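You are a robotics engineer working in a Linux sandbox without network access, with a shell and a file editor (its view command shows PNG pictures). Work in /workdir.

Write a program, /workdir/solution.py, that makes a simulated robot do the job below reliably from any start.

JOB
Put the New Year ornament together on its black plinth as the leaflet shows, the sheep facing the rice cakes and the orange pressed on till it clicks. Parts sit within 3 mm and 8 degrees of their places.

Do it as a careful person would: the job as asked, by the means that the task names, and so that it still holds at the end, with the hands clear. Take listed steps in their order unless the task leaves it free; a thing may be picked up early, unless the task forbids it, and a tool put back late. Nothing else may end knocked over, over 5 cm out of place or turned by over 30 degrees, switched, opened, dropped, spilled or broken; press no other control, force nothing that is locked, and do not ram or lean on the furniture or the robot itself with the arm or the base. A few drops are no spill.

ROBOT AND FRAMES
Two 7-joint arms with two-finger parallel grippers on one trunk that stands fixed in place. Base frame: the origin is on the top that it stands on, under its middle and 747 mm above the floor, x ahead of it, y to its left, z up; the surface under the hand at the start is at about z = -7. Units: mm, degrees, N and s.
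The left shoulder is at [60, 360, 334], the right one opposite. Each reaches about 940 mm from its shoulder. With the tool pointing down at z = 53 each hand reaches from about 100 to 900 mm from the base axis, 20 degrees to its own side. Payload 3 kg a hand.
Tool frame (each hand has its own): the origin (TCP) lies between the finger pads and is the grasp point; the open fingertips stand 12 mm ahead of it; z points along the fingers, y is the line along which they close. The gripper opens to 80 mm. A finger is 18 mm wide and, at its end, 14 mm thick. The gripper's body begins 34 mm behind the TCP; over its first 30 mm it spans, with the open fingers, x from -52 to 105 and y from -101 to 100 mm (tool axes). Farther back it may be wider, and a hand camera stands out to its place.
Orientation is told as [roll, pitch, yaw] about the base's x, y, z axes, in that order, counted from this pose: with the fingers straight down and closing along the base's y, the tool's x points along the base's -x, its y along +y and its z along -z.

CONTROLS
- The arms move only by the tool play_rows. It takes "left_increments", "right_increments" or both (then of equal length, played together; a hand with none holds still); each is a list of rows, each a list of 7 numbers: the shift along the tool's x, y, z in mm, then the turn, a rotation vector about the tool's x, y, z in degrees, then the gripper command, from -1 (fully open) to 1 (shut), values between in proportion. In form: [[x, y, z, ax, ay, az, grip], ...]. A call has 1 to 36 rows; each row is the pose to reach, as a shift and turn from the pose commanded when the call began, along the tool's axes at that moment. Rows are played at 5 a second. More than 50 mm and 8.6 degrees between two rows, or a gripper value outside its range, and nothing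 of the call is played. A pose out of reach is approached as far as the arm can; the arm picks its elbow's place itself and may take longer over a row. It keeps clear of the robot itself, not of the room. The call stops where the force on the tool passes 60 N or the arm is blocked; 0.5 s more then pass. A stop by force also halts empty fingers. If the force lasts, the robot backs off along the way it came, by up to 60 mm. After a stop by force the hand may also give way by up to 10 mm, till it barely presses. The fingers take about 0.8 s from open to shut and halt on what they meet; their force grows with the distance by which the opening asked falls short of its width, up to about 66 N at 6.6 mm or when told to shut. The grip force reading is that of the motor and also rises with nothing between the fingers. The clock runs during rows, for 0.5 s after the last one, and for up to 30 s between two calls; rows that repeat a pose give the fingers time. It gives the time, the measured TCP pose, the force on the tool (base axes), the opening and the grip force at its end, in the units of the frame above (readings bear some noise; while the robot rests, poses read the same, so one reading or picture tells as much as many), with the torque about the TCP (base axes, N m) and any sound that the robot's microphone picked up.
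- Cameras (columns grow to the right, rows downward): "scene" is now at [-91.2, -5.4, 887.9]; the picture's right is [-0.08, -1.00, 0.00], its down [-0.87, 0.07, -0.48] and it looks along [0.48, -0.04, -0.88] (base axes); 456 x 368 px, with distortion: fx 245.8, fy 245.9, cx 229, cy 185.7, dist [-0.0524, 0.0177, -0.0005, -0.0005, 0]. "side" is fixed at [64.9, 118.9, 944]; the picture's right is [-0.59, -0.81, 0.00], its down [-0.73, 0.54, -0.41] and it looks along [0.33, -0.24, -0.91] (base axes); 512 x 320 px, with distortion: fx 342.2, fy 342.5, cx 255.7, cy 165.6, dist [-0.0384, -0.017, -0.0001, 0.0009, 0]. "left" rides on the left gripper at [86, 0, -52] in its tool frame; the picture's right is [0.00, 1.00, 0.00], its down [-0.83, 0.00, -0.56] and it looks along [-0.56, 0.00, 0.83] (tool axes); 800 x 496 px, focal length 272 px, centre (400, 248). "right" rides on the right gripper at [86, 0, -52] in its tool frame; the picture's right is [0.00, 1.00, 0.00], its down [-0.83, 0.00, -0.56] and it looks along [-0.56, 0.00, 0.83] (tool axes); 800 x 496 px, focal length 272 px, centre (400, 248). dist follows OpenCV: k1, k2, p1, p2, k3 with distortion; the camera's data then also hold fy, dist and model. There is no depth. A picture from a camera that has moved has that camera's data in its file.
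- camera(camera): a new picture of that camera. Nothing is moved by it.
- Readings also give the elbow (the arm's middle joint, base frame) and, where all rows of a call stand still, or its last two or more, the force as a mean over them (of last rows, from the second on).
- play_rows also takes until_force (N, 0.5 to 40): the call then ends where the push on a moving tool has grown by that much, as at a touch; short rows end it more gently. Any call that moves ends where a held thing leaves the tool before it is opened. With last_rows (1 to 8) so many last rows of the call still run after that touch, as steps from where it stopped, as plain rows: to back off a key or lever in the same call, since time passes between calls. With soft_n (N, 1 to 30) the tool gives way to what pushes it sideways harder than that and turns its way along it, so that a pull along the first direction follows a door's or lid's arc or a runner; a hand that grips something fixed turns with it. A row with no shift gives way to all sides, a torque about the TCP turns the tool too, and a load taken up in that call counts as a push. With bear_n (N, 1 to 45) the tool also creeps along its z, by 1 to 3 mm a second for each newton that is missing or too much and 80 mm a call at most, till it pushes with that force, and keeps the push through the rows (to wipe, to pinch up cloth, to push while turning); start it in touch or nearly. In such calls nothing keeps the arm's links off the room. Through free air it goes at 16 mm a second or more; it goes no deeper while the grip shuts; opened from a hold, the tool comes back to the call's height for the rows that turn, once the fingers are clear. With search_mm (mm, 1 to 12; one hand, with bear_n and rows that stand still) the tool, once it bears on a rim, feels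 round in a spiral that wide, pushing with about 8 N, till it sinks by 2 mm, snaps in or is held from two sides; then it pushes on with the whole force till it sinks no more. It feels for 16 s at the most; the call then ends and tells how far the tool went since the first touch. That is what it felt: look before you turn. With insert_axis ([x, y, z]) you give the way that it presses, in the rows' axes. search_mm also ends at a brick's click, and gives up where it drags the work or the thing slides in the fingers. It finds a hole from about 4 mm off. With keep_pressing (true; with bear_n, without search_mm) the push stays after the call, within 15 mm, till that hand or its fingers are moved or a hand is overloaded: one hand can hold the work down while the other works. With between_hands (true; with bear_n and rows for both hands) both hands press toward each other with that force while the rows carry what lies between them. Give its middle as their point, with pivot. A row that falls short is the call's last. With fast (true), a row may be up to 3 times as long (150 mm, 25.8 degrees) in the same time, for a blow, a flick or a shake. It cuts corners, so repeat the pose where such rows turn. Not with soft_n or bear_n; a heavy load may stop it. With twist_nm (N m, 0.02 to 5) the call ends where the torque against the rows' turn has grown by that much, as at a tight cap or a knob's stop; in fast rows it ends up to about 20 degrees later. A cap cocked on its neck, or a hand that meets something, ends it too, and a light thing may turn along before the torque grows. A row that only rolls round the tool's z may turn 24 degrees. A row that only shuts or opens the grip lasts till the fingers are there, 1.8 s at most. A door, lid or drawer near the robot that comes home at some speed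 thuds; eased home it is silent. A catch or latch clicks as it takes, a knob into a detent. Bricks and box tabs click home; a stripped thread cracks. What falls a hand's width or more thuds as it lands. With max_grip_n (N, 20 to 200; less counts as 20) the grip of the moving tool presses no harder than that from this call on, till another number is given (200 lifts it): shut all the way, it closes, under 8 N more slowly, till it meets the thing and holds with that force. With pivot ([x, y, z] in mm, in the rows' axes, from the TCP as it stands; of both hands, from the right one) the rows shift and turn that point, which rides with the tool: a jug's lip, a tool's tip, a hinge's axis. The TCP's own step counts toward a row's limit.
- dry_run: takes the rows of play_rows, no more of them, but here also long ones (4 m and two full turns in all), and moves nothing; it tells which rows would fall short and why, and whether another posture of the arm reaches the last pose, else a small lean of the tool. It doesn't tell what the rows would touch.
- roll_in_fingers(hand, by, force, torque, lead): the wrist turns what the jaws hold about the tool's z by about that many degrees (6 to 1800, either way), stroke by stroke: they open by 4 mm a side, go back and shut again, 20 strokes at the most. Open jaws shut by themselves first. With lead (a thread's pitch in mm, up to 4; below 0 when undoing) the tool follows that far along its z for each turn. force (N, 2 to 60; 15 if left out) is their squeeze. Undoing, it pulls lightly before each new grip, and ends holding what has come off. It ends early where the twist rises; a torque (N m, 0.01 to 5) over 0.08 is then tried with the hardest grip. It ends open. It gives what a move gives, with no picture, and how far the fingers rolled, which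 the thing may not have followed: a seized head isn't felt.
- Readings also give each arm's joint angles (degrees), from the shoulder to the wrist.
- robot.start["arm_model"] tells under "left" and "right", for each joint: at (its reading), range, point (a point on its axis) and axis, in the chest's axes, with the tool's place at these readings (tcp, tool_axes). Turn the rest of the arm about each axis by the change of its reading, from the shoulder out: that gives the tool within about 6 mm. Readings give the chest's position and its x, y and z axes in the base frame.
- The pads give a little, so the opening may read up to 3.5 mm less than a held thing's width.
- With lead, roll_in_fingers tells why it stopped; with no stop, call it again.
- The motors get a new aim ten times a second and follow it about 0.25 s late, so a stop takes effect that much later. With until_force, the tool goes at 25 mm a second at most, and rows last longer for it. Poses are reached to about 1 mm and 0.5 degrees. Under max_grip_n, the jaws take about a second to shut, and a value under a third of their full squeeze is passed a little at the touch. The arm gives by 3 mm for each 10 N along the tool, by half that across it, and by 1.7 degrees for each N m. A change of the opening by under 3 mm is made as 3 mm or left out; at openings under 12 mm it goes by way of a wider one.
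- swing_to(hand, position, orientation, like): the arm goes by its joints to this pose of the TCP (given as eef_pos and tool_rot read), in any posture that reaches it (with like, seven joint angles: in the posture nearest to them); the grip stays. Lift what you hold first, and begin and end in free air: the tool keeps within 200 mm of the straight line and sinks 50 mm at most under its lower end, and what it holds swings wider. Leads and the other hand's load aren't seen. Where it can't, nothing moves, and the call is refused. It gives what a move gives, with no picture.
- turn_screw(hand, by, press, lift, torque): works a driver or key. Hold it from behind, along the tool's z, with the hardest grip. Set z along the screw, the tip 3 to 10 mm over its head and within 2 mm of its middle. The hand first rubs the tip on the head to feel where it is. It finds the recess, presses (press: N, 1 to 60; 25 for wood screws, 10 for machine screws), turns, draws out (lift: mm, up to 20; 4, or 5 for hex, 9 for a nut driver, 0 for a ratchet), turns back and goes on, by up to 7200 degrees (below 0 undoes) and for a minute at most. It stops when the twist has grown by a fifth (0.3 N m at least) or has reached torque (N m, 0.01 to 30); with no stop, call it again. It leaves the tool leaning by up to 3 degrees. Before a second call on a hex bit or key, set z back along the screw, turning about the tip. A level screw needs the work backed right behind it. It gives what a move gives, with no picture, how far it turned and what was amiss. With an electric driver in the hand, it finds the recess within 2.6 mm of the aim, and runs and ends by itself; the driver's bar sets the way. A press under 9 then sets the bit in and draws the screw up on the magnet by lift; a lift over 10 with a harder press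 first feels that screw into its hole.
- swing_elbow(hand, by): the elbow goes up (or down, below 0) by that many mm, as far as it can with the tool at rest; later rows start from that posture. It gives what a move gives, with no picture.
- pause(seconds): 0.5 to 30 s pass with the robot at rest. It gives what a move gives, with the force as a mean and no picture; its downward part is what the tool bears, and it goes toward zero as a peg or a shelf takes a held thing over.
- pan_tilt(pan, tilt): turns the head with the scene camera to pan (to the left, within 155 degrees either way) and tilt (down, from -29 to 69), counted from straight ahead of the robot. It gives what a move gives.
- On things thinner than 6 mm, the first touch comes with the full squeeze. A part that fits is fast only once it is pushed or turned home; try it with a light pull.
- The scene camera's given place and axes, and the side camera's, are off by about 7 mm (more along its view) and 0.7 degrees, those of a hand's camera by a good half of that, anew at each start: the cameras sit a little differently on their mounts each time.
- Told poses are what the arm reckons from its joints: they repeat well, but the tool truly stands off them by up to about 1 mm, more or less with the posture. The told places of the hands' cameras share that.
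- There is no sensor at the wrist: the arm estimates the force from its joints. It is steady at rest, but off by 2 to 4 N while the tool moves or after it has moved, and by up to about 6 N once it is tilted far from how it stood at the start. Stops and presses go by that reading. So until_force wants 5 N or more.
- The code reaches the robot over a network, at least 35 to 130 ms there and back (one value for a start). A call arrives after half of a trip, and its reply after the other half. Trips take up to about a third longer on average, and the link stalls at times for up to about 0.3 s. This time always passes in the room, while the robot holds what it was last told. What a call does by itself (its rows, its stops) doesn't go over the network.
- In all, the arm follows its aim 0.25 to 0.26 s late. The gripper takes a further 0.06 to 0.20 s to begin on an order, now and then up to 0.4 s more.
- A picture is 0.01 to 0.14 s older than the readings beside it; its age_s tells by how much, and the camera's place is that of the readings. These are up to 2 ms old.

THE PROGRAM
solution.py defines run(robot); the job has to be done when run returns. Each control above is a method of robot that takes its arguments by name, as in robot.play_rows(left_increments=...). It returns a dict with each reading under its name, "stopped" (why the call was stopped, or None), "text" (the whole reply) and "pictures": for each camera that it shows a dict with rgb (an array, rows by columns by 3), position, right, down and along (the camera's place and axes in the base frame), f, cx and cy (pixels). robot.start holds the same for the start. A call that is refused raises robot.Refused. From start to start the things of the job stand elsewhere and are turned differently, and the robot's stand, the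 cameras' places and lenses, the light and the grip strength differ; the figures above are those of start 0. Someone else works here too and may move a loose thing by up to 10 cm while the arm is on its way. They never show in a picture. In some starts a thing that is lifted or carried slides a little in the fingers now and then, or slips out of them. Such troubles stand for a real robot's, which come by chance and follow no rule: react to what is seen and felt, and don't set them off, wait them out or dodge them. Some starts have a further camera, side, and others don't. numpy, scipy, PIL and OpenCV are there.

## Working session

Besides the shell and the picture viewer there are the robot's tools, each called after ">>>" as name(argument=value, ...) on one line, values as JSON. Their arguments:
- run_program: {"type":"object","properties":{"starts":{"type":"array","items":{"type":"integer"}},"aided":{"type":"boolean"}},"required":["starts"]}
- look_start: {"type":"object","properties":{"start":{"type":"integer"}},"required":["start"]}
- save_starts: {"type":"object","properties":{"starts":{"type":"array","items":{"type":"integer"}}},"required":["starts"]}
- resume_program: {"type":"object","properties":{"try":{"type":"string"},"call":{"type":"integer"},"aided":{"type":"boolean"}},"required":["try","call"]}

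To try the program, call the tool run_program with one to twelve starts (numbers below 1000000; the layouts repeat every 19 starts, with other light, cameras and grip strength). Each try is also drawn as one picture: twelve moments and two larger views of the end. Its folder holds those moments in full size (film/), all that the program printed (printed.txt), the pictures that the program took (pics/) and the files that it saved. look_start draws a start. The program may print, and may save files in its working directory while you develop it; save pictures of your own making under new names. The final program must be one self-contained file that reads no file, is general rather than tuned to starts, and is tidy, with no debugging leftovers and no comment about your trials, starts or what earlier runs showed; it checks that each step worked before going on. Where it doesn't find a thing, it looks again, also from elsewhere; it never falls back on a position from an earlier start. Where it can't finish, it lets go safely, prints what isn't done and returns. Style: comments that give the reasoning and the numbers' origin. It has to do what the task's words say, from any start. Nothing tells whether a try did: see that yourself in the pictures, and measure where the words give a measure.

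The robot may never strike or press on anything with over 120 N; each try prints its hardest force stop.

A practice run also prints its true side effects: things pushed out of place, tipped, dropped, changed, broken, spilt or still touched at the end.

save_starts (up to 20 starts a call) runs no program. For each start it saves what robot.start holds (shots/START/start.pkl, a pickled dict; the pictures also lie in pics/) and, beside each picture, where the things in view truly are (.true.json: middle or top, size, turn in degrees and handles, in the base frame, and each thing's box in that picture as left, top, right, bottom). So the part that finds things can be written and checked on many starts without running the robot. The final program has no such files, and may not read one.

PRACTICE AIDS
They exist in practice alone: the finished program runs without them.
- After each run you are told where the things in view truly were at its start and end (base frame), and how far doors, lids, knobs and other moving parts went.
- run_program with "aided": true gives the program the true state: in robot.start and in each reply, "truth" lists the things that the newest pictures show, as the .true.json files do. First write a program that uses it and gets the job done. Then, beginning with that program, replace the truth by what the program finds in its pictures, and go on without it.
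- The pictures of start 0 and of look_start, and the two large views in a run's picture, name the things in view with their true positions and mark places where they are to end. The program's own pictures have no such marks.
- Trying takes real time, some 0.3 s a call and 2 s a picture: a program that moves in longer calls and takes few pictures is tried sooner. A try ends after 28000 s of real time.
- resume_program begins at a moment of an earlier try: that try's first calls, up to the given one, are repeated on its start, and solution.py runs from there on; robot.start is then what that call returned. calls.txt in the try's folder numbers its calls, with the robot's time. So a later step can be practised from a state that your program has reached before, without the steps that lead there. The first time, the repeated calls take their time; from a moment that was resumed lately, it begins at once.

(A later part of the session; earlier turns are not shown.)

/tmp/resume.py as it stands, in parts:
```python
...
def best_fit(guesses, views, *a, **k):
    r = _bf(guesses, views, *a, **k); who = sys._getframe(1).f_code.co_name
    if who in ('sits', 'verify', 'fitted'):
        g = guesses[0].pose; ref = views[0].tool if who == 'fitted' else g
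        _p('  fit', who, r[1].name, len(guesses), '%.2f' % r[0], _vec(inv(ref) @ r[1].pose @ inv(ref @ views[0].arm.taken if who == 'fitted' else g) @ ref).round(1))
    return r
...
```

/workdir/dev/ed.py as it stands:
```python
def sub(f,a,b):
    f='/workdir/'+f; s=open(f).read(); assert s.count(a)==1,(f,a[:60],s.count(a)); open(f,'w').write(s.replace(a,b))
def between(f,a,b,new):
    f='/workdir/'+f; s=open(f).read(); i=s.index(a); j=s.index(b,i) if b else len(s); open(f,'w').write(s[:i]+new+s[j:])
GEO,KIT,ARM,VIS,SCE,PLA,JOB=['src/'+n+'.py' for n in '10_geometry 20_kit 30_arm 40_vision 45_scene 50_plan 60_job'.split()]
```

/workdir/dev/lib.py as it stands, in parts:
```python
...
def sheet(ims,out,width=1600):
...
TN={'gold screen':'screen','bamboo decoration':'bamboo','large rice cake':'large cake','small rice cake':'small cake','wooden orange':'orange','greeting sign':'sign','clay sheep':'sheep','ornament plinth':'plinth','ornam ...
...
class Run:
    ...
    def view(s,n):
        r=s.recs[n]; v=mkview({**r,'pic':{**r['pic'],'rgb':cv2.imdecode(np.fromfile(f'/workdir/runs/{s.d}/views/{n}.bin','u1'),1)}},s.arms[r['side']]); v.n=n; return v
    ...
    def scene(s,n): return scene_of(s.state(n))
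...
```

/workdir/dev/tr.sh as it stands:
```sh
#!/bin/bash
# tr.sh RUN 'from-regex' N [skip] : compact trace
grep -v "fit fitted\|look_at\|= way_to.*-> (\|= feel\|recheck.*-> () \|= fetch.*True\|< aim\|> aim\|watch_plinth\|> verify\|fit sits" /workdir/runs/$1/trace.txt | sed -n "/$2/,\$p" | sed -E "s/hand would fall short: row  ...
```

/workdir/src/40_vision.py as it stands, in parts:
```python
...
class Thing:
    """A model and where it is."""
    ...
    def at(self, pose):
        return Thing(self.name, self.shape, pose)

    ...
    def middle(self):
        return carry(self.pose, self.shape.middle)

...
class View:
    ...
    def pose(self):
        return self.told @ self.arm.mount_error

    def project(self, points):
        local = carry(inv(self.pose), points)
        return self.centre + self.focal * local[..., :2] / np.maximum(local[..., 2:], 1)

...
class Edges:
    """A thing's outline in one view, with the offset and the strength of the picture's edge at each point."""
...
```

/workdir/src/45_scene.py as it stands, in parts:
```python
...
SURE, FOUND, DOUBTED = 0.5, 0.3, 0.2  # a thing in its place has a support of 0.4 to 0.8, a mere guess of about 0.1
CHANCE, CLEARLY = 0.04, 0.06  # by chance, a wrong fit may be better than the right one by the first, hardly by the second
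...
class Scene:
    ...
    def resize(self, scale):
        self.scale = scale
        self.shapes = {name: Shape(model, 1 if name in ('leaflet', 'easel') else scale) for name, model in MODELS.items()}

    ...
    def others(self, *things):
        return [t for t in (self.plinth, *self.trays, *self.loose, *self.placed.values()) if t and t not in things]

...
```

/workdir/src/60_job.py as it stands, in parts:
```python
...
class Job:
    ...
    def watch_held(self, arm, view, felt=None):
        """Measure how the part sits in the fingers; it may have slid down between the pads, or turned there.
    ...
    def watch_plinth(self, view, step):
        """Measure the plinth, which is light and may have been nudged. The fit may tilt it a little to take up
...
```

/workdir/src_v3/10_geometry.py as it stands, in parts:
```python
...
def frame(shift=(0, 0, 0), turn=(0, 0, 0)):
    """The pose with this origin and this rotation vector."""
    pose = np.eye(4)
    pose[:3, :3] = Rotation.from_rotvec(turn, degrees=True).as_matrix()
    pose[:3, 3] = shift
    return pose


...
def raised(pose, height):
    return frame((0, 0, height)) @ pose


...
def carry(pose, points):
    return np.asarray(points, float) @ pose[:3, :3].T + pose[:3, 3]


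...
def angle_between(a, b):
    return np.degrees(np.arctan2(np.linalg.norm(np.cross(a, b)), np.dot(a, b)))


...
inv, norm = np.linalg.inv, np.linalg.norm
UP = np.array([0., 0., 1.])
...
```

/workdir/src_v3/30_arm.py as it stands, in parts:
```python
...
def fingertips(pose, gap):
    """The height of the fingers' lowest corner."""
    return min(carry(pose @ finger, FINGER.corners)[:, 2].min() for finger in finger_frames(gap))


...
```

View /workdir/v/a.png

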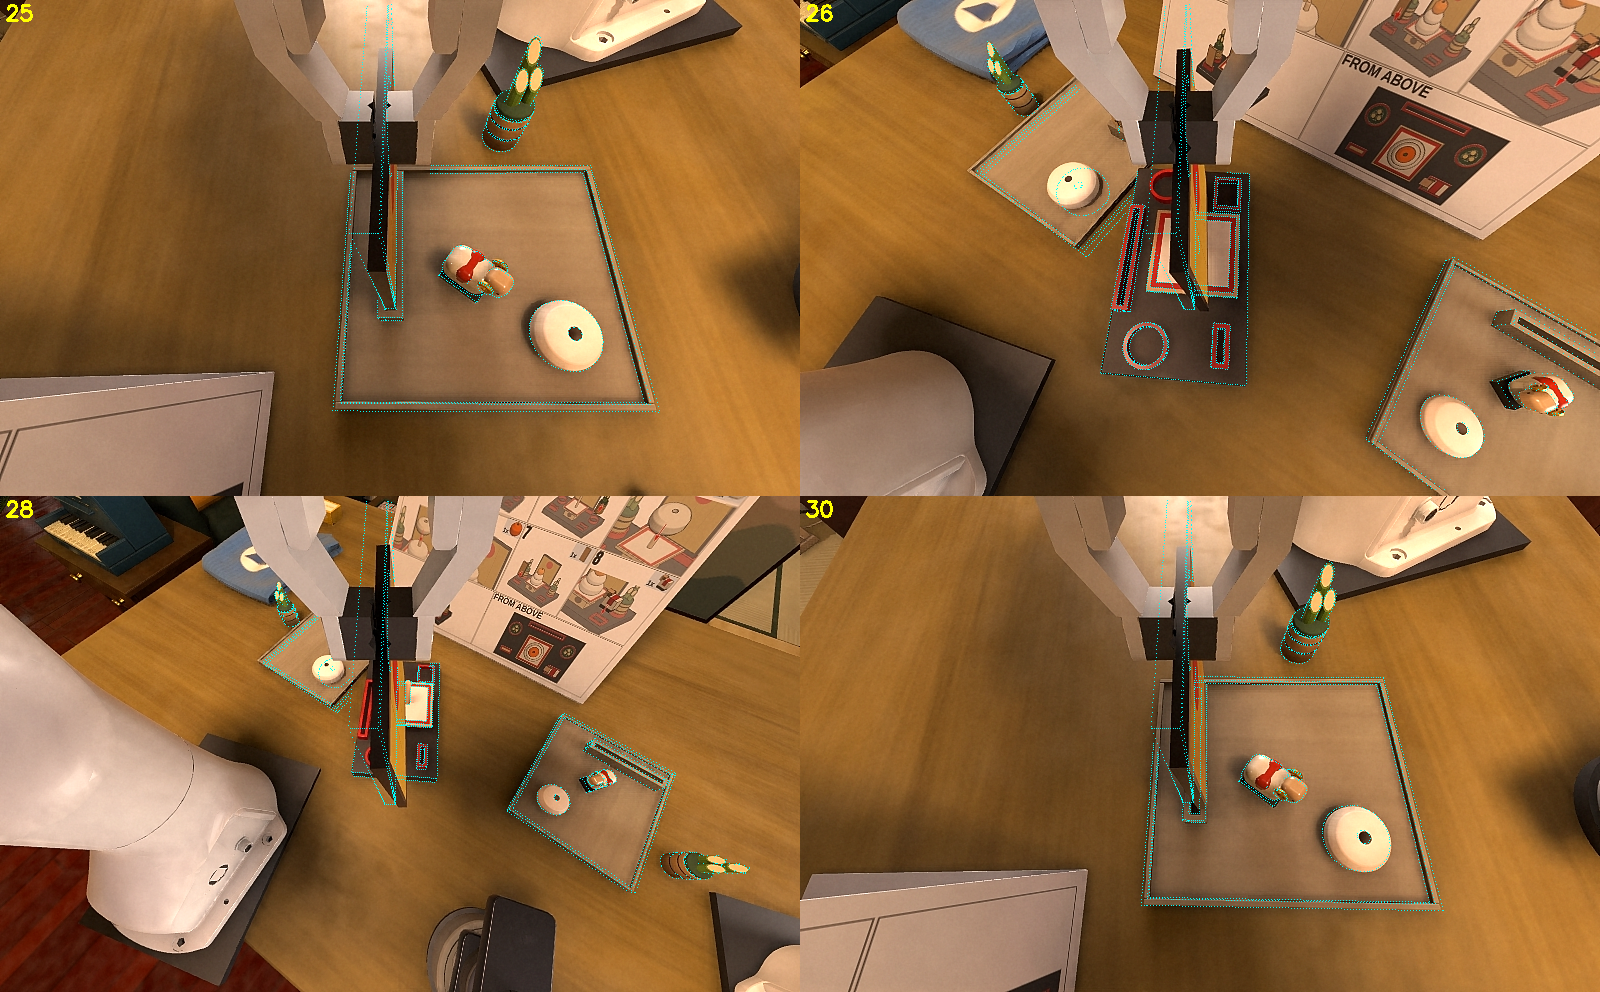

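```bash
cd /workdir && export OMP_NUM_THREADS=1 OPENBLAS_NUM_THREADS=1; cat > dev/heldtest.py <<'E'
# heldtest.py RUN.. : replays watch_held over every grasp; prints views where truth moved or the estimate is off
exec(open('/workdir/dev/lib.py').read())
import os
S=collections.defaultdict(list); t0=time.time()
for d in sys.argv[1:]:
    R=Run(d); name=None
    for n,r in enumerate(R.recs):
        if not r['held']: name=None; continue
        if not os.path.exists(f'runs/{d}/views/{n}.bin'): continue
        sc=R.scene(n); arm=R.arms[r['side']]
        if name is None:
            name=r['held'][0]; k=0; first=Thing(name,sc.shapes[name],r['held'][1]); held,taken=first,first.pose; arm.width=r['gap']
        k+=1
        if k>6: continue
        arm.held,arm.taken=held,taken; v=R.view(n); J=Job.__new__(Job); J.scene=sc
        try: s=J.watch_held(arm,v)
        except Trouble: s=-1
        held,taken=arm.held,arm.taken; arm.held=None
        c=[t for t in r['truth'] or [] if TN.get(t['name'])==name]
        if not c: continue
        t=min(c,key=lambda t:norm(np.array(t['centre'])-r['pose'][:3,3])); loc=carry(inv(r['pose']),t['centre'])
        off=np.array((-3.3-first.shape.middle[0]/sc.scale,0,0))*sc.scale*(name=='sheep'); mid=lambda h:carry(h.pose,h.shape.middle+off)
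        true,err=loc-mid(first),loc-mid(held); S[name].append((s,norm(err)))
        if norm(true)>3 or norm(err)>2.5 or s<0.25: print(d[2:],n,name,'score %.2f'%s,'true',true.round(1),'tilt',t['tilt'],'err',err.round(1),'est tilt %.0f'%angle_between((r['pose']@held.pose)[:3,2],UP),'gap',r['gap'],'BAD'*int(norm(err)>2.5))
for k,v in S.items(): v=np.array(v); print(k,len(v),'score pct',np.percentile(v[v[:,1]<2.5,0],[0,5,25,50]),'bad',(v[:,1]>2.5).sum())
print(time.time()-t0)
E
(python3 dev/heldtest.py 013_start{1,2,7,9} 014_start{7,11,12,13,14,15} > /tmp/a.txt &  python3 dev/heldtest.py 016_start{16,17,18,19,20,21,22,23} > /tmp/b.txt; wait); cat /tmp/a.txt /tmp/b.txt | sed -E 's/ +/ /g'
```

```text
3_start1 36 bamboo score 0.37 true [2.1 0.3 3.7] tilt 5 err [0.7 0.1 0.1] est tilt 3 gap 17.2 
3_start1 37 bamboo score 0.46 true [2.5 0.7 3.6] tilt 4 err [ 1.4 0.2 -0.3] est tilt 3 gap 17.2 
3_start1 68 orange score 0.18 true [1.4 0.1 1.3] tilt 175 err [1.7 0.2 1.3] est tilt 0 gap 27.7 
3_start1 69 orange score 0.16 true [1.7 0.3 1.4] tilt 175 err [2. 0.4 1.6] est tilt 0 gap 27.7 BAD
3_start1 102 orange score 0.50 true [ 1.9 -0.1 0.2] tilt 180 err [ 2.5 -0.2 0.5] est tilt 0 gap 28.5 BAD
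3_start1 103 orange score 0.31 true [ 2.1 -0.4 0.7] tilt 179 err [ 2.5 -0.3 1.1] est tilt 0 gap 28.5 BAD
3_start1 104 orange score 0.24 true [1.8 0.5 0.3] tilt 180 err [2.4 0.2 0.5] est tilt 0 gap 28.5 
3_start1 105 orange score 0.31 true [ 1.8 -0.4 0.4] tilt 180 err [ 2.4 -0.7 0.5] est tilt 0 gap 28.5 BAD
3_start1 106 orange score 0.42 true [1.8 0.3 0.8] tilt 180 err [2.5 0.2 0.9] est tilt 0 gap 28.5 BAD
3_start1 170 orange score 0.17 true [0.2 0.6 1.3] tilt 180 err [0.3 0.6 1. ] est tilt 0 gap 28.1 
3_start1 171 orange score 0.11 true [-0.2 0.7 1.9] tilt 180 err [0. 1. 1.8] est tilt 0 gap 28.1 
3_start1 172 orange score 0.17 true [ 0.1 -0.1 1.2] tilt 180 err [0.3 0.1 1.3] est tilt 0 gap 28.1 
3_start1 173 orange score 0.21 true [-0.3 0.2 1.5] tilt 180 err [-0.1 0.3 1.6] est tilt 0 gap 28.1 
3_start1 174 orange score 0.20 true [-0.1 0.7 1.5] tilt 180 err [-0.1 0.7 1.4] est tilt 0 gap 28.1 
3_start1 202 orange score 0.21 true [-0. 0.2 0.5] tilt 137 err [ 0.1 -0.1 0.3] est tilt 141 gap 27.7 
3_start1 203 orange score 0.52 true [0.8 0.3 0.8] tilt 86 err [ 2.4 0.7 -0.4] est tilt 86 gap 27.7 BAD
3_start1 204 orange score 0.50 true [ 1.8 0.1 -0.4] tilt 83 err [ 3.2 0.4 -1.3] est tilt 85 gap 27.7 BAD
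3_start2 31 screen score 0.46 true [-6.1 0. 0.7] tilt 7 err [-5.6 0.6 0.8] est tilt 1 gap 5.9 BAD
3_start2 48 bamboo score 0.64 true [-2.1 0.1 1.9] tilt 90 err [-2.3 -0.5 1.1] est tilt 90 gap 16.8 BAD
3_start2 49 bamboo score 0.48 true [-2.5 0.6 3.1] tilt 3 err [-0. 0.3 -0.3] est tilt 1 gap 16.8 
3_start2 50 bamboo score 0.45 true [-2.5 0.6 3.5] tilt 2 err [-0.4 -0. -0.2] est tilt 2 gap 16.8 
3_start2 51 bamboo score 0.48 true [-2.4 0.7 3.1] tilt 3 err [-0.2 0.3 -0.5] est tilt 2 gap 16.8 
3_start2 52 bamboo score 0.07 true [ 1.8 -1.6 8.4] tilt 8 err [ 4.3 -1.8 5.1] est tilt 1 gap 8.0 BAD
3_start2 76 orange score 0.21 true [ 0.8 -0.4 1.2] tilt 0 err [ 1. -0.2 1.1] est tilt 0 gap 27.6 
3_start2 77 orange score 0.20 true [ 0.4 -0.5 0.6] tilt 0 err [ 0.6 -0.4 1.1] est tilt 0 gap 27.6 
3_start2 78 orange score 0.25 true [ 0.6 -0.1 0.5] tilt 0 err [ 0.6 -0.1 0.5] est tilt 1 gap 27.6 
3_start2 92 sheep score 0.41 true [0.7 0.5 2.9] tilt 11 err [ 1.6 0.9 -0.4] est tilt 11 gap 20.6 
3_start2 93 sheep score 0.38 true [1.3 0.3 5.9] tilt 13 err [ 2. 0.7 -0.4] est tilt 11 gap 20.6 
3_start2 94 sheep score 0.38 true [1.1 0.2 6. ] tilt 13 err [ 2. 0.3 -0.3] est tilt 11 gap 20.6 
3_start2 95 sheep score 0.37 true [1.6 0.7 5.3] tilt 12 err [ 2.7 1.1 -0.8] est tilt 11 gap 20.6 BAD
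3_start7 21 screen score 0.47 true [-0.2 -0. 21.5] tilt 0 err [-0.5 -0.3 6.5] est tilt 0 gap 4.8 BAD
3_start9 77 sign score 0.46 true [ 1.2 -0. -2.5] tilt 0 err [ 0.7 0.2 -2.5] est tilt 0 gap 5.7 BAD
4_start14 46 bamboo score 0.63 true [-0.4 0. 4.2] tilt 1 err [ 0. -0. 0.9] est tilt 1 gap 16.5 
4_start14 47 bamboo score 0.64 true [-0.2 0.4 3.7] tilt 2 err [0.2 0.2 0.5] est tilt 1 gap 16.5 
4_start14 48 bamboo score 0.64 true [-0.1 0.7 3.7] tilt 1 err [0.5 0.6 0.5] est tilt 0 gap 16.5 
4_start14 86 sheep score 0.47 true [-1.4 -0.1 2.7] tilt 15 err [-1.1 -0.2 0.9] est tilt 15 gap 19.5 
4_start14 87 sheep score 0.34 true [-1.4 0.5 3.8] tilt 15 err [-1.1 0.1 1.9] est tilt 15 gap 19.5 
4_start14 88 sheep score 0.32 true [-1.5 0.2 3.3] tilt 15 err [-1.1 0.2 1.5] est tilt 15 gap 19.5 
4_start14 89 sheep score 0.33 true [-1.8 0.1 2.7] tilt 15 err [-1.4 0.2 0.9] est tilt 15 gap 19.5 
4_start14 90 sheep score 0.33 true [-1.4 -0.2 2.7] tilt 15 err [-1.1 -0.1 0.8] est tilt 15 gap 19.5 
4_start15 22 screen score 0.34 true [ 3.1 0.9 -0.2] tilt 0 err [ 2.9 0.6 -0. ] est tilt 0 gap 6.0 BAD
4_start15 23 screen score 0.31 true [ 3.1 0.6 -1. ] tilt 0 err [ 3. 0.2 -0.7] est tilt 0 gap 6.0 BAD
4_start15 24 screen score 0.29 true [ 3.3 0.8 -0.7] tilt 0 err [ 3.2 0.5 -0.4] est tilt 0 gap 6.0 BAD
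4_start15 25 screen score 0.29 true [ 4. -0.1 -0.6] tilt 0 err [ 3.7 -0.3 -0.4] est tilt 0 gap 6.0 BAD
4_start15 26 screen score 0.31 true [ 3.1 0.6 -0.5] tilt 0 err [ 2.9 0.2 -0.2] est tilt 0 gap 6.0 BAD
4_start15 104 small cake score 0.18 true [-0. -0.1 -0.5] tilt 0 err [ 0. 0.3 -0.7] est tilt 0 gap 41.9 
4_start15 105 small cake score 0.17 true [ 0. -0.1 -0.1] tilt 1 err [-0.2 0.2 -0.6] est tilt 1 gap 41.9 
screen 45 score pct [0.31 0.44 0.47 0.53] bad 7
bamboo 86 score pct [0.33 0.48 0.55 0.58] bad 2
large cake 36 score pct [0.35 0.38 0.49 0.55] bad 0
small cake 36 score pct [0.17 0.25 0.41 0.46] bad 0
orange 74 score pct [0.11 0.19 0.27 0.35] bad 7
sign 37 score pct [0.45 0.46 0.58 0.77] bad 1
sheep 54 score pct [0.29 0.32 0.33 0.39] bad 1
181.01437973976135
6_start16 25 screen score 0.21 true [-6.6 0.2 28.5] tilt 0 err [-7.2 0.7 28.3] est tilt 1 gap 4.4 BAD
6_start16 26 screen score 0.08 true [-7.6 -4.3 28.1] tilt 4 err [-7.6 -4.2 28.1] est tilt 1 gap 4.2 BAD
6_start16 27 screen score 0.09 true [-8.5 -3.1 28.8] tilt 7 err [-8.5 -3.1 28.8] est tilt 4 gap 4.2 BAD
6_start16 28 screen score 0.10 true [-7.9 -3.9 28.7] tilt 7 err [-7.8 -3.7 28.7] est tilt 5 gap 4.2 BAD
6_start16 29 screen score 0.08 true [-7.2 -3.2 28.7] tilt 3 err [-7.2 -3.1 28.7] est tilt 1 gap 4.2 BAD
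6_start16 30 screen score 0.09 true [-6.8 -2.5 28.8] tilt 3 err [-6.8 -2.5 28.8] est tilt 1 gap 4.2 BAD
6_start17 47 large cake score 0.22 true [1.7 0.2 0.9] tilt 1 err [1. 0.2 0.4] est tilt 0 gap 52.6 
6_start20 68 orange score 0.19 true [ 1. -0. 1.3] tilt 0 err [ 1.2 -0. 1.5] est tilt 0 gap 27.2 
6_start20 69 orange score 0.19 true [0.7 0. 0.8] tilt 0 err [0.9 0. 0.9] est tilt 0 gap 27.2 
6_start22 66 large cake score 0.25 true [-0.5 0.8 0.7] tilt 1 err [-0.4 1.4 0.3] est tilt 1 gap 51.8 
6_start22 67 large cake score 0.22 true [-0.2 0.8 0.3] tilt 0 err [-0.4 1.3 -0.1] est tilt 0 gap 51.8 
6_start22 68 large cake score 0.16 true [-0.2 1.2 1.3] tilt 0 err [-0.4 1.5 0.9] est tilt 1 gap 51.8 
6_start23 46 large cake score 0.20 true [ 0.6 -0.2 -0.5] tilt 0 err [ 0.9 -0.2 -0.3] est tilt 0 gap 51.8 
6_start23 47 large cake score 0.53 true [-0.4 0.5 3.9] tilt 2 err [-0.1 0.3 0.4] est tilt 1 gap 50.8 
6_start23 48 large cake score 0.50 true [-0.2 -0. 3. ] tilt 2 err [ 0.7 -0.1 -0.5] est tilt 1 gap 50.8 
6_start23 49 large cake score 0.57 true [-0.2 0.4 3.3] tilt 2 err [ 0.8 0.1 -0.1] est tilt 0 gap 50.8 
screen 38 score pct [0.37 0.38 0.4 0.52] bad 6
bamboo 65 score pct [0.29 0.42 0.49 0.57] bad 0
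large cake 28 score pct [0.16 0.21 0.36 0.49] bad 0
small cake 28 score pct [0.28 0.3 0.34 0.39] bad 0
orange 28 score pct [0.19 0.22 0.36 0.42] bad 0
sign 31 score pct [0.45 0.57 0.65 0.76] bad 0
sheep 31 score pct [0.25 0.25 0.36 0.43] bad 0
124.211270570755
```

```bash
cd /workdir && export OMP_NUM_THREADS=1 OPENBLAS_NUM_THREADS=1; cat > /tmp/e.py <<'E'
exec(open('/workdir/dev/ed.py').read())
between(JOB,'    def watch_held(','    def watch_plinth(','''    def watch_held(self, arm, view, felt=()):
        """Measure how the part sits in the fingers; it may have slid down between the pads, or turned there.
        Among many guesses one may fit by chance, so a slide has to fit clearly better, unless it was felt too."""
        others, part, view.held = self.scene.others(), arm.held, []
        down = -arm.pose[2, :3] * (1, 0, 1)

        def fitted(ways, turns, slack, reach, along=down):
            guesses = [part.at(arm.pose @ frame(np.multiply(along, way), turn) @ arm.taken) for way in ways for turn in turns]
            return best_fit(guesses, [view], slack, reach, others, arm.pose)

        straight, snug, loose = [(0, 0, 0)], (0.8, 0.7, 0.7, 0.7, 1, 1.5), (1, 0.7, 2, 1.5, 1.5, 1.5)
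        hold = carry(arm.pose @ arm.taken, part.shape.corners)[:, 2].max() - fingertips(arm.pose, arm.gap)
        score, seen = fitted([0], straight, snug, 5)
        slides = [(0.02, fitted(felt, straight, loose, 6))] if felt else []
        slides.append((0.1, fitted(np.arange(3, np.clip(hold, 4, 36), 4), straight, loose, 6)))
        if part.name in ('bamboo', 'orange') or hold < 12:  # the pads don't square these
            slides.append((CLEARLY, fitted([0], [(tilt, 0, 0) for tilt in (-4, 4, -11, 11)], (0.8, 0.7, 0.7, 3, 1, 1.5), 5)))
        if part.name == 'screen' and felt:  # it is seen edge on, so a fit hardly moves it lengthwise
            slides.append((CLEARLY, fitted((-4.5, -3, -1.5, 1.5, 3, 4.5), straight, snug, 5, (1, 0, 0))))
        if score < SURE:
            slides.append((0.15, fitted((0, 5, 11), [(0, turn, 0) for turn in (-10, 10, -22, 22)], (3, 0.7, 3, 1, 6, 2), 8)))
        for gain, (slid_score, slid) in slides:
            if slid_score > max(score + gain, FOUND):
                score, seen, arm.taken = slid_score, slid, inv(arm.pose) @ slid.pose
        arm.held, view.held = seen.at(inv(arm.pose) @ seen.pose), [seen]
        return score

''')
E
python3 /tmp/e.py; (python3 dev/heldtest.py 013_start{2,7,9} 014_start{7,11,12,14} > /tmp/a.txt &  python3 dev/heldtest.py 016_start{16,17,18,19,20,21,22,23} > /tmp/b.txt; wait); cat /tmp/a.txt /tmp/b.txt | sed -E 's/ +/ /g' | grep "BAD\|screen\|pct"; W=200 dev/tr.sh 016_start21 'do sheep' 36
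```

```text
3_start2 31 screen score 0.46 true [-6.1 0. 0.7] tilt 7 err [-5.6 0.6 0.8] est tilt 1 gap 5.9 BAD
3_start2 48 bamboo score 0.64 true [-2.1 0.1 1.9] tilt 90 err [-2.3 -0.5 1.1] est tilt 90 gap 16.8 BAD
3_start2 52 bamboo score 0.07 true [ 1.8 -1.6 8.4] tilt 8 err [ 4.3 -1.9 5.1] est tilt 2 gap 8.0 BAD
3_start2 95 sheep score 0.37 true [1.6 0.7 5.3] tilt 12 err [ 2.7 1.1 -0.8] est tilt 12 gap 20.6 BAD
3_start7 21 screen score 0.66 true [-0.2 -0. 21.5] tilt 0 err [ 0.4 -0.3 -0.7] est tilt 0 gap 4.8 
3_start9 21 screen score 0.58 true [-0.2 -0.5 0.1] tilt 0 err [ -1.3 -0.2 -22.9] est tilt 1 gap 5.9 BAD
3_start9 22 screen score 0.50 true [ 0. 0. -0.3] tilt 0 err [ -1.1 0.2 -23.3] est tilt 1 gap 5.9 BAD
3_start9 23 screen score 0.55 true [-0.3 0. -0.1] tilt 0 err [ -1.5 0.5 -23.1] est tilt 1 gap 5.9 BAD
3_start9 24 screen score 0.47 true [-0.1 0.5 0.3] tilt 1 err [ -0.4 1.1 -22.7] est tilt 1 gap 5.9 BAD
3_start9 77 sign score 0.46 true [ 1.2 -0. -2.5] tilt 0 err [ 0.7 0.2 -2.5] est tilt 0 gap 5.7 BAD
4_start12 21 screen score 0.63 true [ 0.3 0.5 -0.4] tilt 0 err [ 0.7 -0.3 -35.6] est tilt 0 gap 5.9 BAD
4_start12 22 screen score 0.54 true [-0.5 0.6 -0.6] tilt 0 err [ 0.5 -0.7 -35.8] est tilt 0 gap 5.9 BAD
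4_start12 23 screen score 0.53 true [ 0.1 0.4 -0.5] tilt 0 err [ 0.8 -0.4 -35.7] est tilt 0 gap 5.9 BAD
4_start12 24 screen score 0.60 true [ 0. -0.4 -0.8] tilt 0 err [ 0.7 -0.9 -35.9] est tilt 0 gap 5.9 BAD
screen 31 score pct [0.39 0.47 0.49 0.54] bad 9
bamboo 59 score pct [0.48 0.51 0.55 0.6 ] bad 2
large cake 24 score pct [0.38 0.38 0.51 0.56] bad 0
small cake 24 score pct [0.37 0.39 0.42 0.47] bad 0
orange 23 score pct [0.2 0.21 0.31 0.36] bad 0
sign 25 score pct [0.45 0.47 0.52 0.8 ] bad 1
sheep 37 score pct [0.31 0.32 0.34 0.39] bad 1
6_start16 25 screen score 0.53 true [-6.6 0.2 28.5] tilt 0 err [ 0.8 0.5 -0.5] est tilt 0 gap 4.4 
6_start16 26 screen score 0.70 true [-7.6 -4.3 28.1] tilt 4 err [ 1. 0.1 -0.4] est tilt 4 gap 4.2 
6_start16 27 screen score 0.67 true [-8.5 -3.1 28.8] tilt 7 err [0. 0.3 0.3] est tilt 7 gap 4.2 
6_start16 28 screen score 0.67 true [-7.9 -3.9 28.7] tilt 7 err [ 0.4 -0.4 0.1] est tilt 7 gap 4.2 
6_start16 29 screen score 0.64 true [-7.2 -3.2 28.7] tilt 3 err [0.8 0.1 0.1] est tilt 3 gap 4.2 
6_start16 30 screen score 0.62 true [-6.8 -2.5 28.8] tilt 3 err [1.6 0.9 0.4] est tilt 3 gap 4.2 
screen 38 score pct [0.37 0.38 0.41 0.53] bad 0
bamboo 65 score pct [0.29 0.42 0.49 0.57] bad 0
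large cake 28 score pct [0.16 0.21 0.36 0.49] bad 0
small cake 28 score pct [0.28 0.3 0.34 0.39] bad 0
orange 28 score pct [0.19 0.22 0.36 0.42] bad 0
sign 31 score pct [0.45 0.57 0.65 0.76] bad 0
sheep 31 score pct [0.25 0.25 0.36 0.43] bad 0
 334 180 > do sheep
 339 182 > take sheep[ 293.9 -251 -7.2 -0.2 0.4 52.1] Pick(left [ 69 -30 0 137 0 73 -59.] grip[ 2 0 33.5 180 0 0 0 ] w21.4)
 343 182 settle sheep (view84) 0.36 [-0.62 1.08 0.11 -0.01 0.01 0.12]
 345 182 settle sheep (view84, view85) 0.18 [-0.61 1.1 0.13 -0.01 0.01 -0.02]
 345 182 ! take the sheep is not where it was
 345 182 ! fetch the sheep is not where it was
 345 182 > look_round
 356 187 = find sheep map -> (0.41, sheep[ 243.8 -199 -6.9 0.1 0.1 51.3]) 
 356 188 = fetch sheep[ 243.8 -199 -6.9 0.1 0.1 51.3] ((0, [225.4 -35.9 13.1 -15 0 0 0 ]), (1.80, [225.3 -36.3 14.5 -15 166.1 -44.5 0 ]), (2.10, [225.4 -36.2 15.1 -15 163.2 -43.8 0 ]), (2.40, [225.4 -
 356 190 > search_table 1
 388 193 = find sheep map -> (0.53, sheep[ 244 -199.2 -7.3 0.1 0.3 50.4]) 
 388 194 = fetch sheep[ 244 -199.2 -7.3 0.1 0.3 50.4] ((0, [225.4 -35.9 13.1 -15 0 0 0 ]), (1.80, [225.3 -36.3 14.5 -15 166.1 -44.5 0 ]), (2.10, [225.4 -36.2 15.1 -15 163.2 -43.8 0 ]), (2.40, [225.4 -
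 388 196 > search_table 2
 390 196 MISS right [ 0.7 -2.7 1.6 0.5 -0.2 -0.1] [ 37.5 4.4 -0.1 132.7 20.5 72.3 25.8]
 395 196 = way_to right [ 532.2 -260 202.3 0 0 34 0 ] -> None 
 417 207 = find sheep map -> (0.49, sheep[ 244.3 -199.1 -7.3 0 0.3 52 ]) 
 417 208 = fetch sheep[ 244.3 -199.1 -7.3 0 0.3 52 ] ((0, [225.4 -35.9 13.1 -15 0 0 0 ]), (1.80, [225.3 -36.3 14.5 -15 166.1 -44.5 0 ]), (2.10, [225.4 -36.2 15.1 -15 163.2 -43.8 0 ]), (2.40, [225.4 -3
 417 210 > search_table 3
 445 213 = find sheep map -> (0.52, sheep[ 245 -199.3 -6.8 -0.1 0.3 50.1]) 
 445 214 = fetch sheep[ 245 -199.3 -6.8 -0.1 0.3 50.1] ((0, [225.4 -35.9 13.1 -15 0 0 0 ]), (1.80, [225.3 -36.3 14.5 -15 166.1 -44.5 0 ]), (2.10, [225.4 -36.2 15.1 -15 163.2 -43.8 0 ]), (2.40, [225.4 
 445 216 > search_table 4
 477 220 = find sheep map -> (0.56, sheep[ 244.6 -199.4 -6.6 0 0.2 50.5]) 
 477 221 = fetch sheep[ 244.6 -199.4 -6.6 0 0.2 50.5] ((0, [225.4 -35.9 13.1 -15 0 0 0 ]), (1.80, [225.3 -36.3 14.5 -15 166.1 -44.5 0 ]), (2.10, [225.4 -36.2 15.1 -15 163.2 -43.8 0 ]), (2.40, [225.4 -
 477 223 > search_table 5
 501 223 = way_to right [ 532.2 -220 202.3 0 0 34 0 ] -> None 
 508 226 = find sheep map -> (0.56, sheep[ 244 -198.9 -7.1 0.1 0.3 50.8]) 
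 508 227 = fetch sheep[ 244 -198.9 -7.1 0.1 0.3 50.8] ((0, [225.4 -35.9 13.1 -15 0 0 0 ]), (1.80, [225.3 -36.3 14.5 -15 166.1 -44.5 0 ]), (2.10, [225.4 -36.2 15.1 -15 163.2 -43.8 0 ]), (2.40, [225.4 -
 508 229 > search_table 6
 536 240 = find sheep map -> (0.47, sheep[ 244.9 -199.2 -6.2 0.1 0.4 50.8]) 
 536 241 = fetch sheep[ 244.9 -199.2 -6.2 0.1 0.4 50.8] ((0, [225.4 -35.9 13.1 -15 0 0 0 ]), (1.80, [225.3 -36.3 14.5 -15 166.1 -44.5 0 ]), (2.10, [225.4 -36.2 15.1 -15 163.2 -43.8 0 ]), (2.40, [225.4
 536 243 > search_table 7
 568 253 = find sheep map -> (0.48, sheep[ 245.1 -199.3 -6.5 0 0.2 50.6]) 
 568 254 = fetch sheep[ 245.1 -199.3 -6.5 0 0.2 50.6] ((0, [225.4 -35.9 13.1 -15 0 0 0 ]), (1.80, [225.3 -36.3 14.5 -15 166.1 -44.5 0 ]), (2.10, [225.4 -36.2 15.1 -15 163.2 -43.8 0 ]), (2.40, [225.4 -
 568 256 > search_table 8
 574 257 = way_to right [ 532.2 -180 202.3 0 0 34 0 ] -> None 
 599 260 = find sheep map -> (0.56, sheep[ 244.2 -198.8 -7.5 0.1 0.1 49.9]) 
```

```bash
cd /workdir && export OMP_NUM_THREADS=1 OPENBLAS_NUM_THREADS=1; cat > /tmp/t.py <<'E'
exec(open('/workdir/dev/lib.py').read())
ims=[]
for d,n,sl in ('014_start12',21,35),('013_start9',21,23):
    R=Run(d); r=R.recs[n]; sc=R.scene(n); v=R.view(n); h=Thing('screen',sc.shapes['screen'],r['pose']@r['held'][1])
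    for s in 0,sl:
        sco,t=best_fit([h.at(raised(h.pose,-s))],[v],(1,.7,2,1.5,1.5,1.5) if s else (0.8, 0.7, 0.7, 0.7, 1, 1.5),6,sc.others(),v.tool)
        e=Edges(t,v,2,sc.others()); px=v.project(e.points); g=e.strengths*np.exp(-(e.offsets/1.3)**2); print(sco,len(px))
        im=cv2.resize(np.clip(v.rgb[110:496,350:480]*1.5,0,255).astype('u1'),None,fx=3,fy=3,interpolation=cv2.INTER_CUBIC)
        for p,q in zip(px,g): cv2.circle(im,tuple(np.round((p-(350,110)+.5)*3-.5).astype(int).tolist()),1,(0,255,0) if q>.4 else (255,0,255),-1)
        ims.append(np.ascontiguousarray(im[::-1,::-1]))
sheet(ims,'v/a.png')
E
python3 /tmp/t.py
```

```text
0.47198980506585214 375
0.6231320275220689 187
0.4183071823912622 371
0.5766539817610908 229
```

View /workdir/v/a.png

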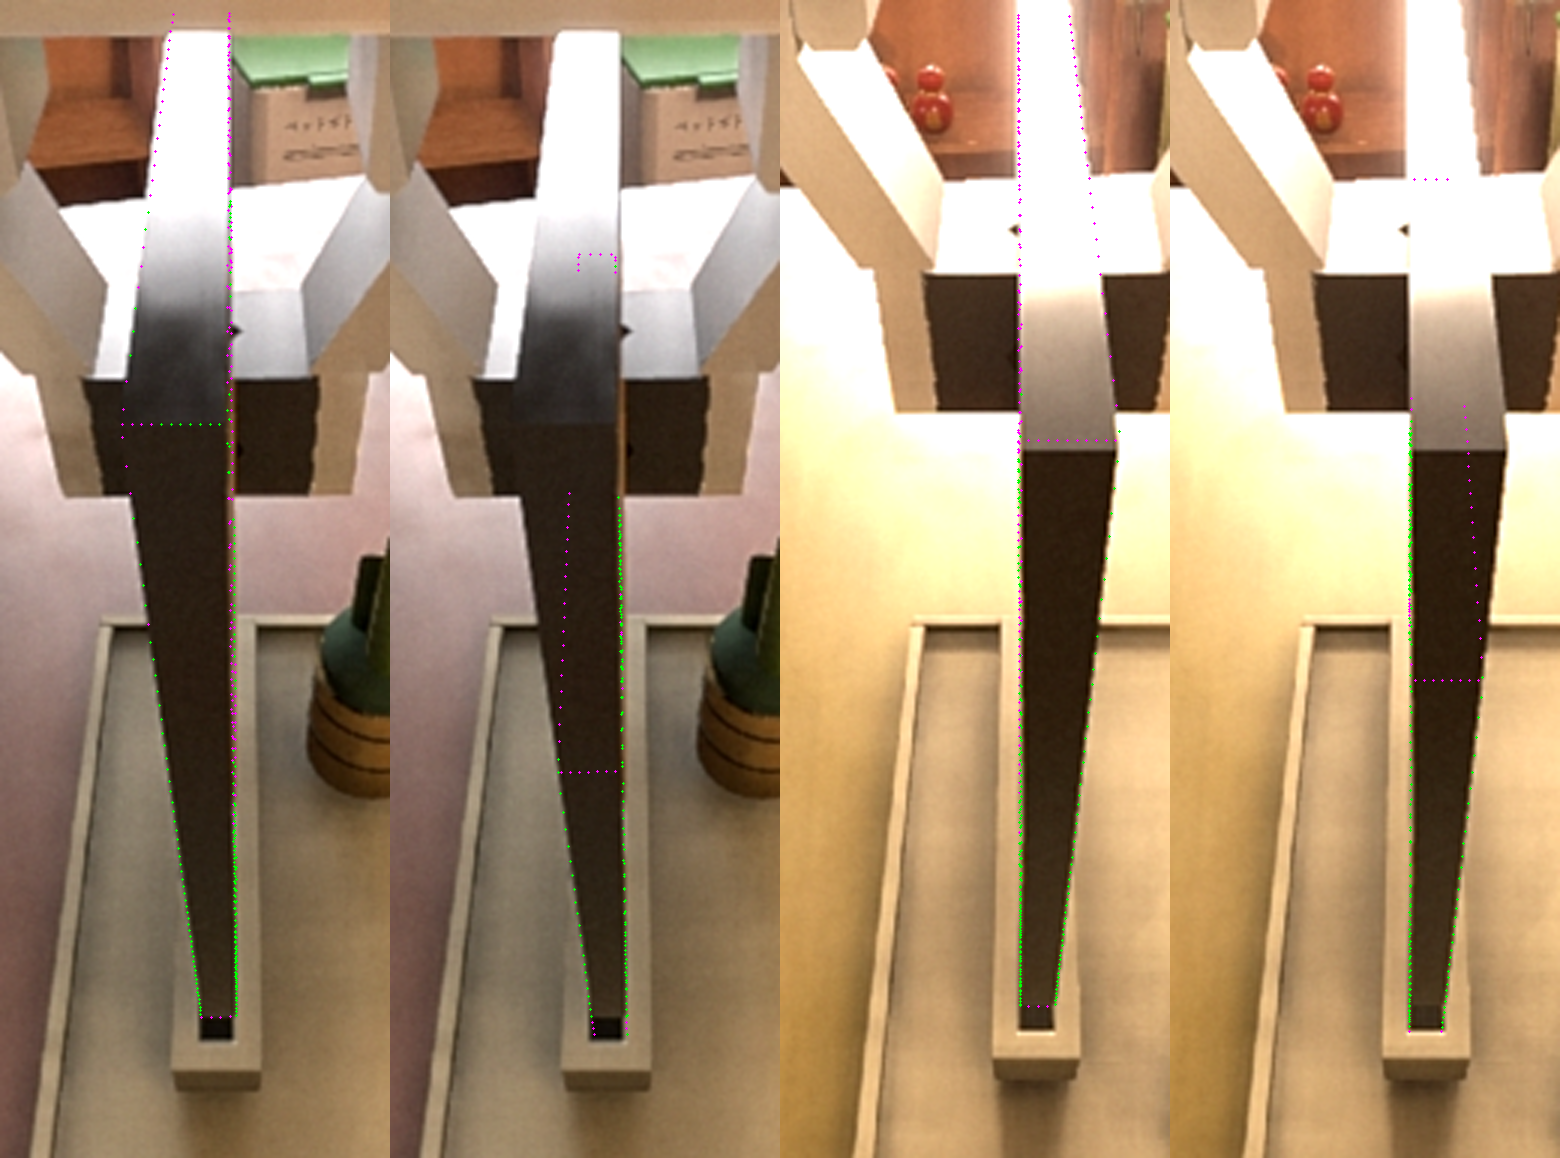

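```bash
cd /workdir && sed -n 60,172p src/10_geometry.py
```

```text
    """How many mm and how many degrees lie between two poses."""
    return norm(a[:3, 3] - b[:3, 3]), norm(turn_of(inv(a) @ b))


def wrap(angle):
    return (angle + 180) % 360 - 180


inv, norm = np.linalg.inv, np.linalg.norm
UP = np.array([0., 0., 1.])
DOWN = np.diag([-1., 1., -1., 1.])  # the tool's axes at roll = pitch = yaw = 0


def box(x, y, z):
    """Corners of a box; each side is a (from, to) pair, or one number for that much either way."""
    return np.array(list(itertools.product(*[(-a, a) if np.isscalar(a) else a for a in (x, y, z)])), float)


def lathe(profile, at=(0, 0), sides=24):
    """Points of the solid that a list of (radius, height) sweeps round an upright axis."""
    a = np.arange(sides) * 2 * np.pi / sides
    return np.vstack([np.c_[at[0] + r * np.cos(a), at[1] + r * np.sin(a), np.full(sides, z)] for r, z in profile])


def lump(centre, radii, power):
    """Points of a rounded box: a ball at power 1, boxier towards 0."""
    ball = lathe([(np.cos(a), np.sin(a)) for a in np.radians([-75, -45, -15, 15, 45, 75])], sides=12)
    ball = carry(spin(15), ball)
    return centre + radii * np.sign(ball) * np.abs(ball) ** power


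def walls(at, inner, thick, z):
    """The four walls round a rectangular opening with these half sizes."""
    (a, b), shift = inner, (*at, 0)
    return [p + shift for s in (-1, 1) for p in (box(a + thick, (s * b, s * (b + thick)), z),
                                                 box((s * a, s * (a + thick)), b, z))]


def ring(at, inner, outer, z, sides=24):
    points = lathe([(r, h) for r in (inner, outer) for h in z], at, sides).reshape(4, sides, 3)
    return [points[:, [k - 1, k]].reshape(-1, 3) for k in range(sides)]


# The range of each paint in three measures that light and camera change little: the logarithms of
# red / green, of green / blue, and of the brightness against the picture's white.
PAINTS = {'any': ((-9, 0.15, 9), (-9, 0.25, 9), (-9, -0.5, 9)),  # least, typical, most; typical is a table top
          'red': ((0.55, 1.0, 9), (-9, 0.15, 0.55), (-9, -0.7, 9)),
          'orange': ((0.33, 0.5, 0.85), (0.48, 0.9, 9), (-1.0, -0.2, 9)),
          'gold': ((0.03, 0.2, 0.33), (0.45, 0.7, 9), (-0.9, -0.25, 9)),
          'green': ((-9, -0.2, -0.09), (0.3, 0.7, 9), (-9, -0.7, 9)),
          'pine': ((-9, -0.15, -0.05), (0.1, 0.35, 9), (-9, -0.95, -0.3)),
          'cream': ((-0.12, 0.02, 0.15), (0.12, 0.25, 0.45), (-0.25, 0.15, 9)),
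          'white': ((-0.15, 0, 0.1), (-0.15, 0.04, 0.17), (-0.05, 0.15, 9)),
          'paper': ((-0.15, 0, 0.1), (-0.15, 0.04, 0.14), (-0.6, 0, 9)),
          'black': ((-0.05, 0.1, 0.22), (-0.1, 0.08, 0.3), (-9, -1.15, -0.75)),
          'dark': ((-9, 0.1, 9), (-9, 0.2, 9), (-9, -1.2, -0.6)),
          'hole': ((0.2, 0.7, 9), (-9, 0.4, 9), (-9, -1.4, -0.7)),
          'wood': ((0.04, 0.15, 0.3), (0.13, 0.3, 0.65), (-1.2, -0.3, 0.35)),
          'grey': ((0, 0.08, 0.16), (0.08, 0.18, 0.32), (-1.1, -0.4, 0.1))}


class Shape:
    """A solid made of painted convex pieces; it serves both for seeing and for keeping clear."""

    def __init__(self, pieces, scale=1.0):
        self.paints = np.array([list(PAINTS).index(paint) for paint, _ in pieces])
        self.pieces = [np.asarray(points, float) * scale for _, points in pieces]
        planes, edges, triangles = [], [], []
        for k, points in enumerate(self.pieces):
            hull = ConvexHull(points)
            faces = hull.equations
            planes.append(faces[np.unique(faces.round(4), axis=0, return_index=True)[1]])
            triangles.append(points[hull.simplices])
            for corner in range(3):
                other = hull.neighbors[:, corner]
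                real = (other > np.arange(len(faces))) & ((faces[:, :3] * faces[other, :3]).sum(1) < 1 - 1e-6)
                ends = points[np.delete(hull.simplices[real], corner, 1)].reshape(-1, 6)
                edges.append(np.c_[ends, faces[real], faces[other[real]], np.full(len(ends), k)])
        self.first = np.cumsum([0] + [len(p) for p in planes[:-1]])
        self.planes = np.vstack(planes).astype(np.float32)
        self.edges = np.vstack(edges)  # two ends, the two planes that meet there, the piece
        self.triangles = np.vstack(triangles)
        self.corners = np.unique(self.triangles.reshape(-1, 3), axis=0)
        self.middle = (self.corners.min(0) + self.corners.max(0)) / 2
        self.radius = norm(self.corners - self.middle, axis=1).max()

    def distance(self, points):
        """Signed distance of points from the solid (a little too small off its corners)."""
        heights = self.planes[:, :3] @ points.T.astype(np.float32) + self.planes[:, 3:]
        return np.min([piece.max(0) for piece in np.split(heights, self.first[1:])], 0)

    def cast(self, origin, rays):
        """For each ray, how many of its lengths away it meets the solid (or inf), the piece and the face."""
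        slope = rays.astype(np.float32) @ self.planes[:, :3].T
        slope[slope == 0] = 1e-9
        reach = -(self.planes[:, :3] @ origin.astype(np.float32) + self.planes[:, 3]) / slope
        inward = np.where(slope < 0, reach, 0)
        enter = np.maximum.reduceat(inward, self.first, axis=1)
        leave = np.minimum.reduceat(np.where(slope > 0, reach, np.inf), self.first, axis=1)
        enter[(enter >= leave) | (enter <= 0)] = np.inf
        nearest = enter.min(1)
        return nearest, enter.argmin(1), (inward == nearest[:, None]).argmax(1)

    def cloud(self):
        """Points all over the surface, the closer together the smaller the thing."""
        points, spacing = [], np.clip(self.radius / 30, 1.2, 12)
        for a, b, c in self.triangles:
            n = int(max(norm(a - b), norm(b - c), norm(c - a)) / spacing * 1.5) + 1
            i, j = np.triu_indices(n + 1)
            points.append(a + np.outer(i / n, b - a) + np.outer(1 - j / n, c - a))
        points = np.vstack(points)
        return points[np.unique(np.round(points / spacing), axis=0, return_index=True)[1]]
```

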